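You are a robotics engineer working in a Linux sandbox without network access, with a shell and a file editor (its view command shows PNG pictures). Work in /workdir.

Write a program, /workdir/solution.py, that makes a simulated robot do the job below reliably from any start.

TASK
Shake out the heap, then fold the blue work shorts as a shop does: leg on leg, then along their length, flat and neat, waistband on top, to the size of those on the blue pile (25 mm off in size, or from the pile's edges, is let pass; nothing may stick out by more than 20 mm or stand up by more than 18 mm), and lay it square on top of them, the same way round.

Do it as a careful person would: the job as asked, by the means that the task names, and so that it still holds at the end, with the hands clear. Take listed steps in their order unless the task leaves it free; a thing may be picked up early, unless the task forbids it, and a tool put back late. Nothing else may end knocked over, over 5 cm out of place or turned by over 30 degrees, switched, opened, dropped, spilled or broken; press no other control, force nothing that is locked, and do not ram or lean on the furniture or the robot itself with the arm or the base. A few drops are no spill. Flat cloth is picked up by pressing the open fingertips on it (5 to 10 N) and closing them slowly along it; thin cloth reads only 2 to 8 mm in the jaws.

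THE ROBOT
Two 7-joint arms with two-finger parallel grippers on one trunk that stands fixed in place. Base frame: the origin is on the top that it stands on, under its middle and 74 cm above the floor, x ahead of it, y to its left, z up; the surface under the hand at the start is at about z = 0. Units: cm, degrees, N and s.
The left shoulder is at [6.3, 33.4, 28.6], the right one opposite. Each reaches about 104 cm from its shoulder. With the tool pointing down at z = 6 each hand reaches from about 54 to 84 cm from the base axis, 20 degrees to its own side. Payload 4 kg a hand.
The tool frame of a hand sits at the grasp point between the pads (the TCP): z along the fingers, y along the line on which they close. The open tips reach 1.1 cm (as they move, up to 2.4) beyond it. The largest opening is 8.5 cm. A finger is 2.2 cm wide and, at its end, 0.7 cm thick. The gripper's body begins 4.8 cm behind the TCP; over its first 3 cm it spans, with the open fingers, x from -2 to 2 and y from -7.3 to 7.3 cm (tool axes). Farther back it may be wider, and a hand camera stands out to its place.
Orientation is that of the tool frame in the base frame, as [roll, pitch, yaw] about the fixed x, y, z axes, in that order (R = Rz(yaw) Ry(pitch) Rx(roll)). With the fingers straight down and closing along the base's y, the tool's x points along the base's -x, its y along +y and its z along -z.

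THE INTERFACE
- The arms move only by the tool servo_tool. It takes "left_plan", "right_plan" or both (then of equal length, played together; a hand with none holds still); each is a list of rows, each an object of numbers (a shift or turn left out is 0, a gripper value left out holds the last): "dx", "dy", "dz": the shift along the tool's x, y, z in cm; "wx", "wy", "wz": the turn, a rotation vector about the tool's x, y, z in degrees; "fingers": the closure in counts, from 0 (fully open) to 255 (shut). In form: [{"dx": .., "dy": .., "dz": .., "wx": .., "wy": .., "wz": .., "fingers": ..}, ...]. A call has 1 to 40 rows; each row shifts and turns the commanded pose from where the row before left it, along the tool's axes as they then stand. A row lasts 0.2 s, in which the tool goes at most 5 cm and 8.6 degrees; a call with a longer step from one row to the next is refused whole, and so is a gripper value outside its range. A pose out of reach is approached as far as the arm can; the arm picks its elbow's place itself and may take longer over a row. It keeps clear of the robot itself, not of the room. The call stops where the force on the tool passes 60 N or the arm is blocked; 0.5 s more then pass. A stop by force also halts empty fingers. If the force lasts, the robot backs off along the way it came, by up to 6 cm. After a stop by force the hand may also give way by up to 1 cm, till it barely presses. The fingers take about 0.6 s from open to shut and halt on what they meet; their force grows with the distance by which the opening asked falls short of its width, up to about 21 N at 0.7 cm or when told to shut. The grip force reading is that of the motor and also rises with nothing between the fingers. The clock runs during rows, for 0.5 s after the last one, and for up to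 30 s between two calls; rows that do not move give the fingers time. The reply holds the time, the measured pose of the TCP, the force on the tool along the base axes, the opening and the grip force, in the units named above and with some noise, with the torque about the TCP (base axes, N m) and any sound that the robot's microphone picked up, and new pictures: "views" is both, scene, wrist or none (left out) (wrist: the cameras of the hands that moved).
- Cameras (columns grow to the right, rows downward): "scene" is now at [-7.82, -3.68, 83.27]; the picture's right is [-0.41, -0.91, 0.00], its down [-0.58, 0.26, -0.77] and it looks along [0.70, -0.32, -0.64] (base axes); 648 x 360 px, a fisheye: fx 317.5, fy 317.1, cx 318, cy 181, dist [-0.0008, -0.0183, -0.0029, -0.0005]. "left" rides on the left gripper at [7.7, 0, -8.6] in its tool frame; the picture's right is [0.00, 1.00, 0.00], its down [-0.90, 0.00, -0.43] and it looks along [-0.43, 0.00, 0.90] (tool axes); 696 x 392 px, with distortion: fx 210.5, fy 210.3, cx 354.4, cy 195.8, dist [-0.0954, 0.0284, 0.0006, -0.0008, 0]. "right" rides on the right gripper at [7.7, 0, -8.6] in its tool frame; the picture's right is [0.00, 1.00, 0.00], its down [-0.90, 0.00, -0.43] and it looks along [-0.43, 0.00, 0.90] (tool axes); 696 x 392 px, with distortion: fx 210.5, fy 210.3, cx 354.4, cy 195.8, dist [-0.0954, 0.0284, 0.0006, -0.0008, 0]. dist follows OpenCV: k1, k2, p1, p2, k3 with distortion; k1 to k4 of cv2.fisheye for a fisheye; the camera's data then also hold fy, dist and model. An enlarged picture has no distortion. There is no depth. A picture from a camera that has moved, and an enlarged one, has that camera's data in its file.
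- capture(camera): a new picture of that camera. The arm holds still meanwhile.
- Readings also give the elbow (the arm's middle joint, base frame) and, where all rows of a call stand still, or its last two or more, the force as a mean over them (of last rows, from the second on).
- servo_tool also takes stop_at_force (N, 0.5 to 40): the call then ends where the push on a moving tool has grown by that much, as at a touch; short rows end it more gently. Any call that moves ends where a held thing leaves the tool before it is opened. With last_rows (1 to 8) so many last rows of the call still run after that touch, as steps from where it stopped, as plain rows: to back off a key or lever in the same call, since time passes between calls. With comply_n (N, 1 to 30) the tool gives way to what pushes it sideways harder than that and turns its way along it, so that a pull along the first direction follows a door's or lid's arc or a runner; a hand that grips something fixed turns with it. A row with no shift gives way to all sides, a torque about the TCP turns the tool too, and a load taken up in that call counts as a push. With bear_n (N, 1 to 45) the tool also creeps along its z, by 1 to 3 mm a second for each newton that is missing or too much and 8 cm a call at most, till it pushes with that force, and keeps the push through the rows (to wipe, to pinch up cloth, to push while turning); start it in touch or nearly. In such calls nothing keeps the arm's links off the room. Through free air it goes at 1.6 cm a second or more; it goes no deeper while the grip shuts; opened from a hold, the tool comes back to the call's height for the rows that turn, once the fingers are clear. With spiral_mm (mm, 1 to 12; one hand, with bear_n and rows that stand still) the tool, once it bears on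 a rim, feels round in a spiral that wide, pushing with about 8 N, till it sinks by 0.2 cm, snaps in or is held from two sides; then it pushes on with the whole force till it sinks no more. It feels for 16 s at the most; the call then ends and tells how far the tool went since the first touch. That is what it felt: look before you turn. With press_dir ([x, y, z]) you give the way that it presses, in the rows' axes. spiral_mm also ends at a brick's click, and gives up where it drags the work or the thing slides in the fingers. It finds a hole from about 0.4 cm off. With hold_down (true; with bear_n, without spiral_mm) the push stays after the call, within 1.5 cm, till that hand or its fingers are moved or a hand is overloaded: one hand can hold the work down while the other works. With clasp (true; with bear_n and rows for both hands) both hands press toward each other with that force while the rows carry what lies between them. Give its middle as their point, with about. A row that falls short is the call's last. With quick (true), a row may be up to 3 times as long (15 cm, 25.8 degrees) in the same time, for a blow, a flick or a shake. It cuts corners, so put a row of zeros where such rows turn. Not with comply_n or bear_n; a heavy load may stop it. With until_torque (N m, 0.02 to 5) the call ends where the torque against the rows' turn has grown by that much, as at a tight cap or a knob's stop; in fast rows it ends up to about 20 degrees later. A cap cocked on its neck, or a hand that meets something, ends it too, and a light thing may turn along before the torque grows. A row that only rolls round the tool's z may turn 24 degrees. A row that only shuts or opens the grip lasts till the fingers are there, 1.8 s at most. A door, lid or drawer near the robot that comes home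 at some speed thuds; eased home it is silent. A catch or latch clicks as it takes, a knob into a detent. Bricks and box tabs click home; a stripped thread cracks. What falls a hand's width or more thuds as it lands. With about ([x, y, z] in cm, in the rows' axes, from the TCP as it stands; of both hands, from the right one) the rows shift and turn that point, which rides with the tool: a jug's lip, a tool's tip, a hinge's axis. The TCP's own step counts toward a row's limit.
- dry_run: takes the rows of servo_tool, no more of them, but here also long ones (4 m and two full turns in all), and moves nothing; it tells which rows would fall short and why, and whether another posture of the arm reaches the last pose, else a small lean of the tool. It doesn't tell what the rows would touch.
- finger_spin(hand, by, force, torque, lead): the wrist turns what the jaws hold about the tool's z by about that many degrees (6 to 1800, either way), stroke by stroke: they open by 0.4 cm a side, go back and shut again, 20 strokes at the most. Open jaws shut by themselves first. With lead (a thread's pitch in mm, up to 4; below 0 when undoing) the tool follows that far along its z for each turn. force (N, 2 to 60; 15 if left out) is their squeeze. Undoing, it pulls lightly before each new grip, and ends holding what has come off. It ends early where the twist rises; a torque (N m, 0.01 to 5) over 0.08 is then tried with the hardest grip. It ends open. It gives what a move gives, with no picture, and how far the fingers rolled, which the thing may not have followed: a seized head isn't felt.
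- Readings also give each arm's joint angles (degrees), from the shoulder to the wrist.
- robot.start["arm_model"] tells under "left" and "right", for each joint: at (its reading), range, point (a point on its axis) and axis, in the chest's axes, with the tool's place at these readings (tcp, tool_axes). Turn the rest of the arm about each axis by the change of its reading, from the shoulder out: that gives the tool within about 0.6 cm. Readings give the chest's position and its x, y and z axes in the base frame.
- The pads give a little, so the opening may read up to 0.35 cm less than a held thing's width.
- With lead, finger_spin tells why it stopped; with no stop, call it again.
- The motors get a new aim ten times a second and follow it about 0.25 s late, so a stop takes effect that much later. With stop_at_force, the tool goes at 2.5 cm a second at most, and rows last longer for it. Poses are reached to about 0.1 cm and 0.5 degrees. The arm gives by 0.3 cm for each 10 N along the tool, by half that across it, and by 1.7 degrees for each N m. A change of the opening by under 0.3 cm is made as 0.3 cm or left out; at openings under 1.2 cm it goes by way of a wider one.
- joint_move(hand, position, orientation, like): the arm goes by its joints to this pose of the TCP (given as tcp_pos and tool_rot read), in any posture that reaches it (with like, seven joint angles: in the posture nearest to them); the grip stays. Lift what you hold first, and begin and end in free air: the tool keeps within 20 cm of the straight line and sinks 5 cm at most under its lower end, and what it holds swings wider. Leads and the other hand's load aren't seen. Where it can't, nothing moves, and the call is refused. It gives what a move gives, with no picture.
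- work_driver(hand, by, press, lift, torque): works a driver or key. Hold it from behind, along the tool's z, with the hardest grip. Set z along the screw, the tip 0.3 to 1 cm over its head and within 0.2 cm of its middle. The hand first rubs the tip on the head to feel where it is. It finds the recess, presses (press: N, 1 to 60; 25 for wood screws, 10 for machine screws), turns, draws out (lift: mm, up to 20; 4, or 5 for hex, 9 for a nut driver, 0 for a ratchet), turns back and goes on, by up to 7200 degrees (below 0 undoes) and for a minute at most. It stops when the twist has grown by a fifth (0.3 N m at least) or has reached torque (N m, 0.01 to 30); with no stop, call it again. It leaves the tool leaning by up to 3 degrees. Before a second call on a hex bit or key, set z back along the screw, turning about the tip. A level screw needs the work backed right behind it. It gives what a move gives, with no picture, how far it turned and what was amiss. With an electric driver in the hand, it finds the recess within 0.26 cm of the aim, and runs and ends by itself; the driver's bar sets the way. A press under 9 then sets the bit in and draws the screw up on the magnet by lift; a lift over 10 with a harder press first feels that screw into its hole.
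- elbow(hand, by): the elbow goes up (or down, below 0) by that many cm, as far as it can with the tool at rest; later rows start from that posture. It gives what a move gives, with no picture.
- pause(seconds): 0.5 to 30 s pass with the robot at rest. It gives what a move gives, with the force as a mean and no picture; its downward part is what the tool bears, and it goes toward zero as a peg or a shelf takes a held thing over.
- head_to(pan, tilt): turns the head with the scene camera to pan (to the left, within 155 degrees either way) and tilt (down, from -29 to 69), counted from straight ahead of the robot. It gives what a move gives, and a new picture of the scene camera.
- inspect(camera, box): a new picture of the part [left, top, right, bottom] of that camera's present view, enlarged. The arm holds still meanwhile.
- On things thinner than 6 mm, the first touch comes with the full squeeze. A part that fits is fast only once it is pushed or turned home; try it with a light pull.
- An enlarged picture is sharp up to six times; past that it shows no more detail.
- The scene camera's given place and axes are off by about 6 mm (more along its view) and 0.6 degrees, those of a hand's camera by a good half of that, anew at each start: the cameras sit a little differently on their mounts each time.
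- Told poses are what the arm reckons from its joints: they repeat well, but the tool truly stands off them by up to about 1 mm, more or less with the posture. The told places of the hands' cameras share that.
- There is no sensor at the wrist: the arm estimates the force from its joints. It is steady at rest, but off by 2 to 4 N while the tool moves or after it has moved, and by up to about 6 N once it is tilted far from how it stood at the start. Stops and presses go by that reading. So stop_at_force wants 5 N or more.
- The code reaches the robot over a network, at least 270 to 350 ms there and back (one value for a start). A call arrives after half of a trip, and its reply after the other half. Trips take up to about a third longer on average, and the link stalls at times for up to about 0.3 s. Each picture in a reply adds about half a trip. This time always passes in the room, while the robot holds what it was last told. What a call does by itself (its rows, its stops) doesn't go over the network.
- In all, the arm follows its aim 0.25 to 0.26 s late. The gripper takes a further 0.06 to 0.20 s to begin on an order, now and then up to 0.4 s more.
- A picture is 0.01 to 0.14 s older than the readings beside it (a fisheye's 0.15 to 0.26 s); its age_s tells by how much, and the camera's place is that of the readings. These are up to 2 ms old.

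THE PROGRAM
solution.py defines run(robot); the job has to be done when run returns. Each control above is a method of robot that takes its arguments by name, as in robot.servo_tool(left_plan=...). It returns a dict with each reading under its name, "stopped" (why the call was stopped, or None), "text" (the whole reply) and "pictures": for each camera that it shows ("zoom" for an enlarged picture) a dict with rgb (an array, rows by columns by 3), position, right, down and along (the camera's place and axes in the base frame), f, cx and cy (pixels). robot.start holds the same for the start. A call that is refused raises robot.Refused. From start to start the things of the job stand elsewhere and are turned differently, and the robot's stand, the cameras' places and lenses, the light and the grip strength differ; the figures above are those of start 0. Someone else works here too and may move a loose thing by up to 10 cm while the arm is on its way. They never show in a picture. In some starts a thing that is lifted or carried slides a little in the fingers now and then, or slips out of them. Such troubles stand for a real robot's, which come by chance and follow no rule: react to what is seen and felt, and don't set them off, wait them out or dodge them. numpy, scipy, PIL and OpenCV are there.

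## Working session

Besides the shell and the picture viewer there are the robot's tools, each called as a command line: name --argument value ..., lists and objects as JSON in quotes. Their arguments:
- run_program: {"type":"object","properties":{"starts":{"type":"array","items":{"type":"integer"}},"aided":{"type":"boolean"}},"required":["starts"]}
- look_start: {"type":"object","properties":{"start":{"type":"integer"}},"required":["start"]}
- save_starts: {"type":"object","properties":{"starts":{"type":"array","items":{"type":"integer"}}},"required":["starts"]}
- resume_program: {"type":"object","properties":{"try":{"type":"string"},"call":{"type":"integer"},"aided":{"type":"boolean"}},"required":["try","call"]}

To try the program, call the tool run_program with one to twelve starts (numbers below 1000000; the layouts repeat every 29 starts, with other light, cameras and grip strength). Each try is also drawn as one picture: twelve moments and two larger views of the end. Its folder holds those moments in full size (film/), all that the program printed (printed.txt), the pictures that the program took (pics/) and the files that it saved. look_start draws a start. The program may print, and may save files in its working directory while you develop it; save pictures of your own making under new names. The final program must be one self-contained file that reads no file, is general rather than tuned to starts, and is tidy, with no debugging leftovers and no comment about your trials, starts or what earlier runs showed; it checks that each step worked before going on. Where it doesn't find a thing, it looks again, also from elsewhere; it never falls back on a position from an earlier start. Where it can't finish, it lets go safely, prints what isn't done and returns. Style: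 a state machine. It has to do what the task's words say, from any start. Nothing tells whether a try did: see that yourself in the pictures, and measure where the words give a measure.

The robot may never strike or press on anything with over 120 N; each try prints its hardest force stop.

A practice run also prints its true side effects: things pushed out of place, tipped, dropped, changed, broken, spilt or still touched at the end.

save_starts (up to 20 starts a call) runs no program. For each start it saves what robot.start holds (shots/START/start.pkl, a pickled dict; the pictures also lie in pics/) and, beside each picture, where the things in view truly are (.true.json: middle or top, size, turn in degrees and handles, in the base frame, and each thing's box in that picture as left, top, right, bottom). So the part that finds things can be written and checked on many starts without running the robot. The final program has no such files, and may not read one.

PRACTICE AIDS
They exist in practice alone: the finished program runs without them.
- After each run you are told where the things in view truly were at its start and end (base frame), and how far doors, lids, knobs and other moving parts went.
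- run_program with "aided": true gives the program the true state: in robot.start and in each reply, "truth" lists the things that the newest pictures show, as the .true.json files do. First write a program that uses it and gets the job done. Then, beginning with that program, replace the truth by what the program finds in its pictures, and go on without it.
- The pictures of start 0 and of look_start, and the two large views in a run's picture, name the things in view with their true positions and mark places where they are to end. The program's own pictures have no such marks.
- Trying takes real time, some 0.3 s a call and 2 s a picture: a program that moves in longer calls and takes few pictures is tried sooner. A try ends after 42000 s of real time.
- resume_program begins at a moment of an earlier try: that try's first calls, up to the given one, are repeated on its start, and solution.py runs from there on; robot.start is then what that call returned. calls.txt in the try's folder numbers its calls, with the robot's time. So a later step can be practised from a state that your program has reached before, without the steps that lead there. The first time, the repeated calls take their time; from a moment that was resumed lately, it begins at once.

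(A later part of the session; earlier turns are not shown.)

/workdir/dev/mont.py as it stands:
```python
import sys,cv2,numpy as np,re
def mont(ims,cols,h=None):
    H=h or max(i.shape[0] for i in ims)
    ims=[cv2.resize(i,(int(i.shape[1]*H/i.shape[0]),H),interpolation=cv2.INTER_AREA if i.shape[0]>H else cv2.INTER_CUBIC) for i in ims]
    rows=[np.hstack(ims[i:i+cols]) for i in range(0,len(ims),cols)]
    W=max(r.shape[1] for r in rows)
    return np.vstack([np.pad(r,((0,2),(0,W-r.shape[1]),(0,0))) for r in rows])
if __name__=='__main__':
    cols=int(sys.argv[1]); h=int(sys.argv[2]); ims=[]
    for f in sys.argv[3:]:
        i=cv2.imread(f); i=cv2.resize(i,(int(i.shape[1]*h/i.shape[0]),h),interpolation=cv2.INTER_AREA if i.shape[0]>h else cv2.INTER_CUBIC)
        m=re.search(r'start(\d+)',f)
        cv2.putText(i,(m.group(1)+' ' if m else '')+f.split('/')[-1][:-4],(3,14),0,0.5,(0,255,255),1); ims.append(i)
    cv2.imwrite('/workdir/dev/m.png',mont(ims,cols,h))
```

View /workdir/dev/m.png

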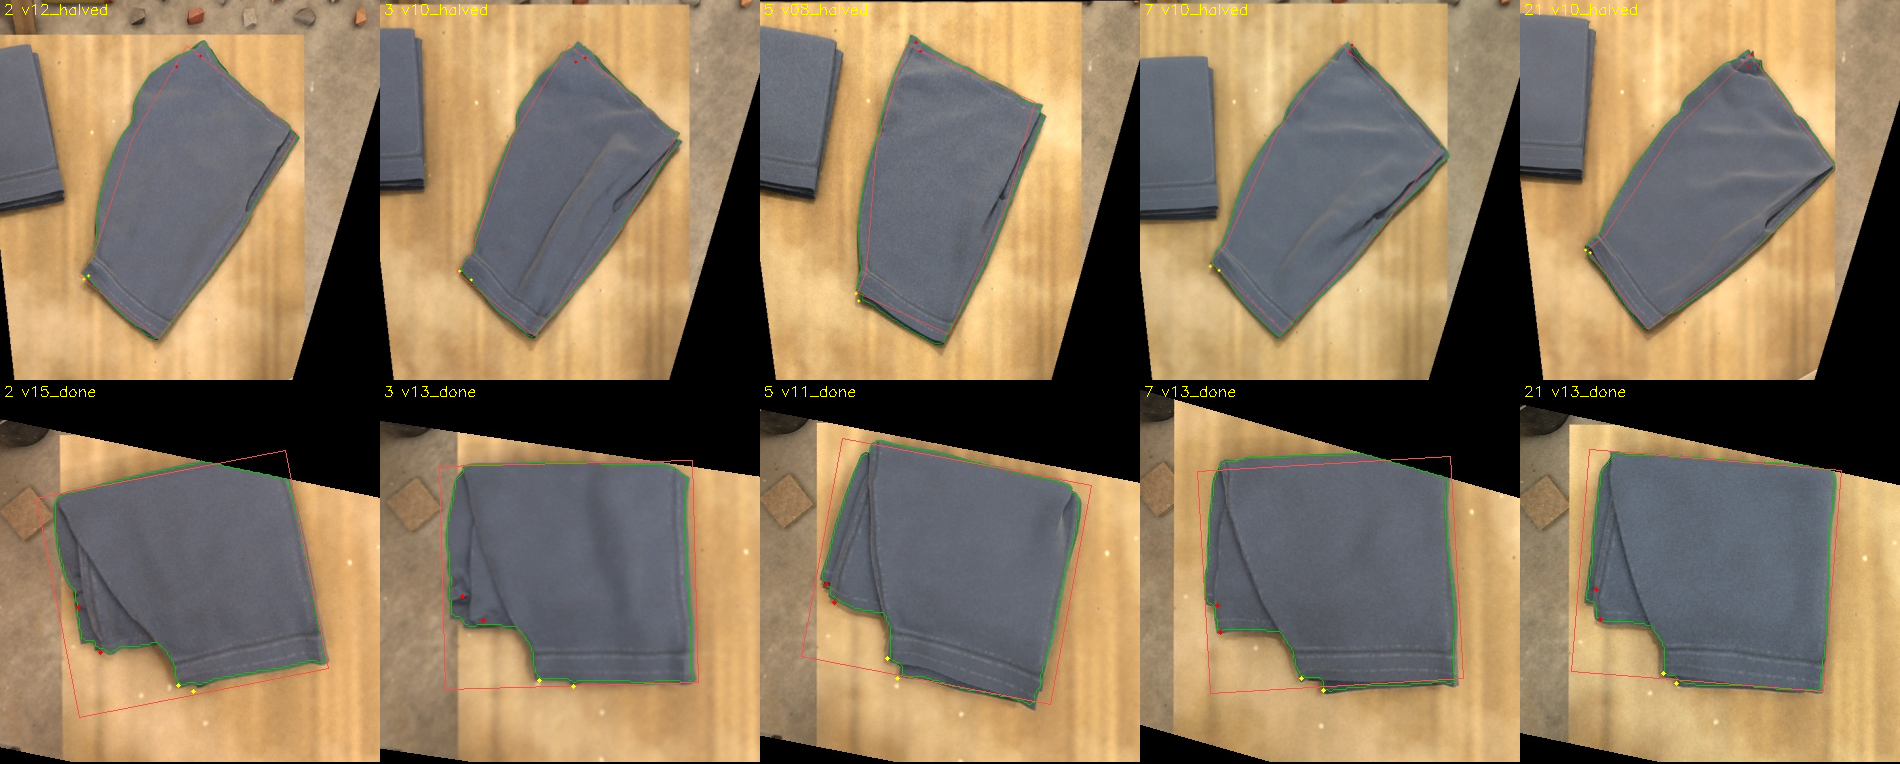

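```bash
cd /workdir && python3 dev/mont.py 5 330 $(ls runs/039_start16/v*_tail.jpg | tail -7) $(ls runs/039_start7/v*_tail.jpg); awk '/SETBACK leg/{p=1} p' runs/039_start16/log.txt | grep -E "^(hang|show tail|pinch|heap|==)" | sed -E 's/ cpu [0-9]+//; s/ J\[[^]]*\]//g' | cut -c1-170 | head -44;  awk '/== lay_pair/{exit} 1' runs/039_start7/log.txt | grep -E "^(hang|show tail|pinch|heap|==)" | sed -E 's/ cpu [0-9]+//; s/ J\[[^]]*\]//g' | cut -c1-170
```

```text
== recover
== take_heap
heap right [29.75 -0.25] area 1135 t 199.4 | l [40.0,56.0,26.0,-0.1,0.1,-0.2] F[1,-1,0] w5.02 | r [40.0,-56.0,26.0,-0.1,-0.1,-0.2] F[-1,0,2] w5.05
pinch t 209.0 | l [40.0,56.0,26.0,-0.0,0.1,-0.2] F[0,-1,0] w5.02 | r [29.9,-0.2,0.7,54.2,0.5,0.0] F[1,-4,10] w0.89
== shake_out
hang L 49.0 t 216.7 | l [40.0,56.0,26.0,-0.1,0.1,0.4] F[0,-1,0] w5.02 | r [35.4,-0.3,78.5,11.3,37.2,42.9] F[-2,-2,0] w0.76
== take_tail
show tail t 221.4 | l [40.0,56.0,26.0,-0.1,0.1,0.4] F[0,-1,0] w5.02 | r [70.3,-42.3,27.0,11.4,4.2,-0.2] F[-1,-1,-3] w0.76
pinch t 235.2 | l [56.6,-21.1,0.7,-68.1,2.8,-6.3] F[1,1,7] w0.76 | r [70.2,-42.1,26.9,11.4,4.1,-0.3] F[-1,-2,-3] w0.76
== shake_out
hang L 41.6 t 247.7 | l [29.1,-14.8,79.1,-62.9,26.8,-55.9] F[0,0,-4] w0.73 | r [40.0,-55.9,26.1,-0.2,-0.1,0.4] F[-1,-2,0] w5.02
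== take_tail
show tail t 253.6 | l [38.6,38.9,26.7,-63.1,-5.8,-1.4] F[1,0,-1] w0.73 | r [40.0,-55.9,26.1,-0.2,-0.1,0.4] F[-1,-1,0] w5.02
== shake_out
hang L 45.8 t 264.0 | l [29.0,-14.9,78.8,-11.9,26.6,-55.7] F[1,-1,-3] w0.73 | r [40.0,-56.0,26.0,-0.2,-0.1,-0.1] F[-1,-1,0] w5.02
== take_tail
show tail t 269.9 | l [38.7,39.1,29.0,-11.9,-6.9,-1.3] F[1,0,-1] w0.69 | r [40.0,-56.0,26.0,-0.2,-0.1,-0.1] F[-1,-1,0] w5.02
== shake_out
hang L 45.9 t 279.7 | l [28.9,-14.9,78.9,-13.2,27.1,-55.7] F[0,-1,-4] w0.63 | r [40.0,-56.0,26.0,0.3,-0.1,-0.1] F[-1,-1,1] w5.02
== take_tail
show tail t 285.2 | l [38.6,39.0,28.7,-13.4,-6.9,-1.8] F[1,1,-1] w0.63 | r [40.0,-56.0,26.0,0.3,-0.1,-0.1] F[-1,-1,1] w5.02
== shake_out
hang L 39.3 t 293.6 | l [29.2,-15.4,78.8,-61.7,26.8,-55.3] F[-1,-1,-4] w0.63 | r [40.0,-56.0,26.0,0.3,-0.1,-0.1] F[-1,-1,1] w5.02
== take_tail
show tail t 299.6 | l [38.6,38.9,25.5,-61.9,-4.8,-1.2] F[0,0,-1] w0.59 | r [40.0,-56.0,26.0,0.3,-0.1,-0.1] F[-1,-1,0] w5.02
pinch t 309.1 | l [38.7,38.9,25.5,-61.9,-4.8,-1.2] F[0,0,-1] w0.59 | r [32.9,11.1,0.7,59.2,0.4,0.7] F[-1,1,8] w0.69
== shake_out
hang L 44.5 t 322.5 | l [40.0,56.0,26.0,0.2,-0.1,0.1] F[1,-1,1] w5.02 | r [35.2,0.0,79.0,0.2,37.8,42.6] F[-3,0,-1] w0.63
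== take_tail
show tail t 328.1 | l [40.0,56.0,26.0,0.2,-0.1,0.1] F[1,-1,1] w5.02 | r [70.4,-42.0,28.3,0.9,4.8,-0.6] F[-1,0,0] w0.63
pinch t 338.7 | l [60.2,-23.6,0.5,-50.3,8.9,-11.3] F[-1,-1,8] w0.82 | r [70.4,-42.0,28.3,0.9,4.8,-0.6] F[-1,0,0] w0.63
== lay_pair
== check_pair
== take_apex
pinch t 365.8 | l [47.8,-11.9,0.2,-30.3,0.4,-0.3] F[1,0,7] w0.36 | r [73.4,-32.9,11.1,9.8,-0.1,-0.1] F[0,0,0] w0.63
== lay_pair
== check_pair
== take_apex
pinch t 392.7 | l [65.4,12.5,10.9,10.1,-0.2,0.2] F[-1,-3,-2] w0.36 | r [59.4,-0.7,0.2,4.8,0.3,0.6] F[0,1,7] w0.36
== lay_pair
== recover
== shake_out
hang L 71.0 t 409.9 | l [28.9,-14.9,79.0,-53.2,27.0,-56.0] F[0,-1,-4] w0.36 | r [40.0,-56.0,26.0,0.1,0.1,0.0] F[0,0,1] w5.05
== take_tail
== look_round
== take_heap
heap right [ 62.   -25.75] area 489 t 27.5 | l [40.1,56.0,25.9,0.1,0.2,0.0] F[-1,-1,-1] w8.5 | r [40.1,-55.9,26.1,0.1,-0.0,0.1] F[0,1,0] w8.5
pinch t 42.1 | l [40.1,56.0,25.9,0.1,0.2,0.0] F[-1,-1,-1] w8.5 | r [62.2,-25.9,0.2,7.4,0.2,0.0] F[0,0,8] w0.82
== shake_out
hang L 50.1 t 51.5 | l [39.9,56.0,26.0,0.1,0.2,0.0] F[0,0,-1] w8.5 | r [39.7,-4.3,78.6,-13.8,43.2,36.5] F[1,2,-4] w0.7
== take_tail
show tail t 56.4 | l [39.9,56.0,26.0,0.1,0.2,0.0] F[0,0,-1] w8.5 | r [81.7,-39.8,27.7,-13.6,22.1,-1.8] F[0,1,-2] w0.66
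pinch t 67.0 | l [59.8,-12.6,0.2,-38.5,1.3,-0.8] F[1,3,8] w0.43 | r [81.7,-39.7,27.6,-13.6,22.1,-1.9] F[-1,0,-2] w0.66
== shake_out
hang L 69.1 t 79.0 | l [29.0,-21.0,79.1,-20.4,25.5,-59.7] F[2,0,-3] w0.39 | r [40.0,-56.1,26.1,0.2,0.1,0.1] F[0,0,0] w4.99
== take_tail
show tail t 84.6 | l [38.7,33.1,40.6,-20.7,-8.8,-0.2] F[-1,0,-2] w0.39 | r [40.0,-56.1,26.1,0.2,0.1,0.1] F[0,0,0] w4.99
== shake_out
hang L 65.3 t 93.3 | l [29.3,-21.1,78.8,-53.3,25.6,-59.6] F[1,0,-4] w0.39 | r [40.0,-56.1,26.1,0.1,-0.3,-0.2] F[1,-1,0] w4.99
== take_tail
show tail t 98.2 | l [38.4,33.2,38.7,-53.6,-9.2,-0.2] F[-2,0,-1] w0.39 | r [40.0,-56.1,26.1,0.1,-0.3,-0.2] F[2,0,1] w4.99
pinch t 111.4 | l [38.4,33.1,38.7,-53.6,-9.2,-0.2] F[-2,0,-1] w0.39 | r [36.2,-1.1,0.3,45.6,0.4,0.3] F[2,-1,8] w0.59
```

View /workdir/dev/m.png

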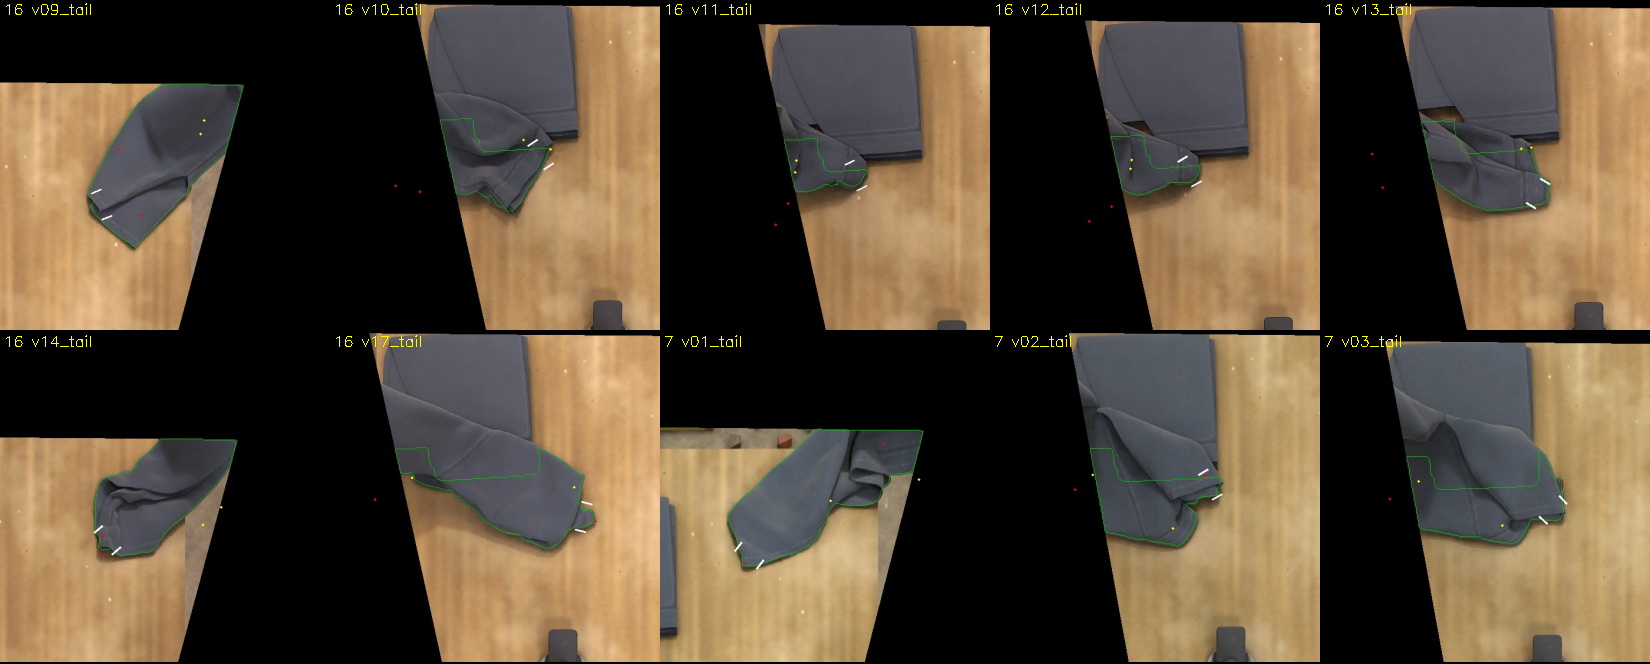

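```bash
cd /workdir && cp -r src src_039 && cat dev/ed.py && grep -c "^elbow" runs/039_start*/log.txt | tr '\n' ' ' && cat dev/mock.py | head -80 && cat dev/fake.py
```

```text
J='/workdir/src/d_job.py'; B='/workdir/src/b_arms.py'; P='/workdir/src/d_plan.py'; Z='/workdir/src/z_dev.py'; C='/workdir/src/c_eye.py'; A='/workdir/src/a_geo.py'
def sub(f,a,b,n=1):
    s=open(f).read(); assert s.count(a)>=1,(f,a); open(f,'w').write(s.replace(a,b) if n==0 else s.replace(a,b,n))
def cut(f,a,b,new):
    s=open(f).read(); i=s.index(a); j=s.index(b,i); open(f,'w').write(s[:i]+new+s[j:])
runs/039_start0/log.txt:1 runs/039_start1/log.txt:8 runs/039_start10/log.txt:2 runs/039_start13/log.txt:5 runs/039_start16/log.txt:0 runs/039_start18/log.txt:0 runs/039_start19/log.txt:2 runs/039_start2/log.txt:2 runs/039_start21/log.txt:1 runs/039_start3/log.txt:2 runs/039_start5/log.txt:1 runs/039_start7/log.txt:2 """Kinematic stand-in: checks row limits, reach and code paths with drawn pictures."""
import sys,os,pickle,glob,inspect as I; sys.path.insert(0,'/workdir/dev'); import cam
st=int(sys.argv[1]); d=f'/tmp/mock_start{st}'; os.makedirs(d,exist_ok=True); os.chdir(d)
for f in glob.glob('*.jpg'): os.remove(f)
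exec(open('/workdir/solution.py').read())
TB=pickle.load(open('/workdir/dev/tables.pkl','rb'))[st%29]; PL=pickle.load(open('/workdir/dev/piles.pkl','rb'))[st%29]
wide=cam.load(sorted(glob.glob(f'/workdir/runs/0[01]*_start{st%29}/pics/005_scene.png'))[-1])
exec(open('/workdir/dev/fake.py').read()); _D['st']=st
class Refused(Exception): pass
class Robot:
    Refused=Refused
    def __init__(s):
        s.p={h:np.array([40.,30*SIDE[h],30]) for h in HANDS}; s.R={h:DOWN.copy() for h in HANDS}; s.w=dict.fromkeys(HANDS,8.5); s.t=0; s.start=s.rep(); s.taut=iter([56]*40)
    def rep(s,**k):
        r={'time':round(s.t,1),'stopped':None,'text':'','pictures':{},**k}
        for h in HANDS:
            r[h+'_tcp_pos']=s.p[h].tolist(); r[h+'_tool_rot']=Rotation.from_matrix(s.R[h]).as_euler('xyz',degrees=True).tolist(); r[h+'_width']=s.w[h]; r[h+'_ft_force']=[0,0,0]; r[h+'_joint angles']=[-SIDE[h]*bearing(s.p[h]-shoulder(h)),0,0,0,0,0,0]
            w=s.p[h]-31*s.R[h][:,2]-shoulder(h); D=np.linalg.norm(w); e=np.arctan2(w[2],np.hypot(*w[:2]))+np.arccos(np.clip((42.1**2+D*D-31.4**2)/(2*42.1*D),-1,1))
            r[h+'_elbow']=shoulder(h)+42.1*np.r_[np.cos(e)*unit(w[:2]),np.sin(e)]
        return r
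    def servo_tool(s,left_plan=None,right_plan=None,quick=False,stop_at_force=None,**k):
        P={h:p for h,p in (('left',left_plan),('right',right_plan)) if p}; n={len(p) for p in P.values()}; assert len(n)==1 and 1<=min(n)<=40,n
        lim=next(s.taut) if stop_at_force else 999; worst=0; gap=99; roll=0
        for i in range(min(n)):
            for h,p in P.items():
                r=p[i]; dd=np.array([r.get(x,0) for x in ('dx','dy','dz')]); w=np.array([r.get(x,0) for x in ('wx','wy','wz')]); m=3 if quick else 1
                assert np.linalg.norm(dd)<=5*m and np.linalg.norm(w)<=8.6*m,(i,h,dd,w)
                s.p[h]=s.p[h]+s.R[h]@dd; s.R[h]=s.R[h]@Rotation.from_rotvec(w,degrees=True).as_matrix()
                if 'fingers' in r: assert 0<=r['fingers']<=255; s.w[h]=max(0.8,8.5*(1-r['fingers']/255))
                a=s.R[h][:,2]; worst=max(worst,float(posture(h,s.p[h]+TIP*a,np.degrees(np.arccos(np.clip(-a[2],-1,1)))*unit(a[:2]))[0]))
                out=bearing(s.p[h]-31*a-shoulder(h)); x=s.R[h][:,0]; lean=np.degrees(np.arccos(np.clip(-a[2],-1,1)))*unit(a[:2]); yw=bearing((tool_axes([0,0,0,0,*lean])@DOWN).T@x)
                roll=max(roll,abs(wrap(yw-out)))
            s.t+=0.2
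            A=Arms.__new__(Arms); A.reply=s.rep(); pts={h:[(x,r) for a,b,r in A.links()[4*k:4*k+4]+A.grippers()[3*k:3*k+3] for x in np.linspace(a,b,6)] for k,h in enumerate(HANDS)}
            gap=min(gap,min(dist(x,y)-r-q for x,r in pts['left'] for y,q in pts['right']))
            if dist(s.p['left'],s.p['right'])>lim: break
        if worst>1 or gap<2 or roll>135: log('  MOCK strain %.1f gap %.1f roll %.0f'%(worst,gap,roll),[f.function for f in I.stack()[2:5]],s.p['left'].round(),s.p['right'].round())
        s.t+=0.9; return s.rep()
    def joint_move(s,hand,position,orientation,like=None):
        s.p[hand]=np.array(position); s.R[hand]=Rotation.from_euler('xyz',orientation,degrees=True).as_matrix(); s.t+=6; return s.rep()
    def draw(s,p): return drawn(p,TB,(np.array(PL[:2]),PL[2]))
    def elbow(s,hand,by): return s.rep()
    def head_to(s,pan,tilt): return s.rep(pictures={'scene':s.draw(wide)})
    def capture(s,camera):
        if camera=='scene': return s.rep(pictures={camera:s.draw(wide)})
        R=s.R[camera]; p=dict(rgb=np.zeros((392,696,3),'u1'),position=s.p[camera]+R@[7.7,0,-8.6],right=R@[0,1,0],down=R@[-.9,0,-.43],along=R@[-.43,0,.9],f=210,cx=348,cy=196)
        s.hp=p; return s.rep(pictures={camera:s.draw(p)})
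    def inspect(s,camera,box):
        assert box[2]>box[0] and box[3]>box[1]
        if camera!='scene': return {'pictures':{'zoom':s.draw(dict(s.hp,rgb=np.zeros((784,1392,3),'u1'),f=420,cx=696,cy=392))}}
        r=cam.ray(wide,[[(box[0]+box[2])/2,(box[1]+box[3])/2],[box[0],box[1]]]); a=r[0]; rt=unit(np.cross(wide['down'],a))
        p=dict(rgb=np.zeros((648,648,3),'u1'),position=np.array(wide['position']),along=a,right=rt,down=np.cross(a,rt),f=324*317/(max(box[2]-box[0],box[3]-box[1])/2),cx=324,cy=324)
        return {'pictures':{'zoom':s.draw(p)}}
_D['truth']={'own_corners':[[0,0,0]]*4,'neck':[0,0,0],'top_z':0,'lies_open':0,'corners':[[0,0,0]]*4}
run(Robot()); print(st,open('log.txt').read() if len(sys.argv)>2 else ''.join(l for l in open('log.txt') if l.startswith(('plan','  MOCK','SETB','Trace','NOTE','pair ','apex'))))

# ---- drawn stand-ins for the cloth
import inspect as I
OPEN=[(0,18.7),(26,27),(44.5,29),(44.5,3.3),(27,2),(26,0),(27,-2),(44.5,-3.3),(44.5,-29),(26,-27),(0,-18.7)]
NARROW=[(u,v*0.4 if abs(v)<4 else v) for u,v in OPEN]
_F={'done':0}
def shape(pile):
    names=('take_heap','take_tail','check_pair','check_open','close_gap','check_halved','look_round','lay_on_pile','pat_flat','lay_open','lay_halved','recover','check_done','shake_out')
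    who=[f.function for f in I.stack(0) if f.function in names][0]; job=_D['job']
    P=lambda s,sp: placed(s,sp.origin,sp.angle)
    if who=='take_tail': return P([(12,0),(20,6),(45,8),(45,-8),(20,-6)],job.plan.tail[job.holder]),None,0.5
    if who=='check_pair':
        if len(job.pickers)<2: return P([(-34,12*(-1)**_D['st']),(0,26),(0,-26)],job.pair_spot),None,0.5
        if len(job.spans)==3 and _D['st']%3==0: return P([(-30,5),(-24,14),(0,26),(0,-26),(-30,-18.5)],job.pair_spot),P([(-25.7,4),(-25.7,-18)],job.pair_spot),0.5
        return P([(-31,18.5),(0,26),(0,-26),(-31,-18.5)],job.pair_spot),P([(-26.7,18),(-26.7,-18)],job.pair_spot),0.5
    if who in('check_open','close_gap'): return P(OPEN if who=='check_open' else NARROW,job.plan.open),P([(4.3,19),(4.3,-19)],job.plan.open),0.5
    if who=='check_halved': return P(HALVED,job.plan.halved),P([(4.3,0),(4.3,18)],job.plan.halved),0.5
    if who=='check_done':
        _F['done']+=1
        return placed(FOLDED,*pile),P([(4.3,0),(4.3,18)],job.goal) if _F['done']>2 or not VAR.get('redo') else None,4.2
    if who in ('lay_on_pile','pat_flat','shake_out'): return placed(FOLDED,*pile),None,3.2
    return placed([(-46,-9),(-28,-9),(-26,10),(-46,8)],pile[0],round(pile[1]/45)*45 if pile[1]<120 else 145),None,0.5
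def drawn(p,table,pile):
    im=np.full(p['rgb'].shape,(120,100,80),'u1')
    def poly(P,z,c):
        uv,ok=project(p,lifted(outline(np.asarray(P,float),1),z)); cv2.fillPoly(im,[np.round(np.clip(uv,-2000,2000)*8).astype('i4')],c,cv2.LINE_AA,shift=3)
    poly(table,0,(200,150,90)); poly(placed(FOLDED,*pile),3.2,(80,85,100))
    s,seam,z=shape(pile); poly(s,z,(80,85,100))
    if seam is not None:
        uv,_=project(p,lifted(np.linspace(*seam,20),z)); cv2.polylines(im,[np.round(uv*8).astype('i4')],False,(56,60,70),2,cv2.LINE_AA,3)
    return dict(p,rgb=im)
Eye.hanging_length=lambda s,v,h: 62.0 if _D['job'].tails or _D['st']%2 else 45.0
```

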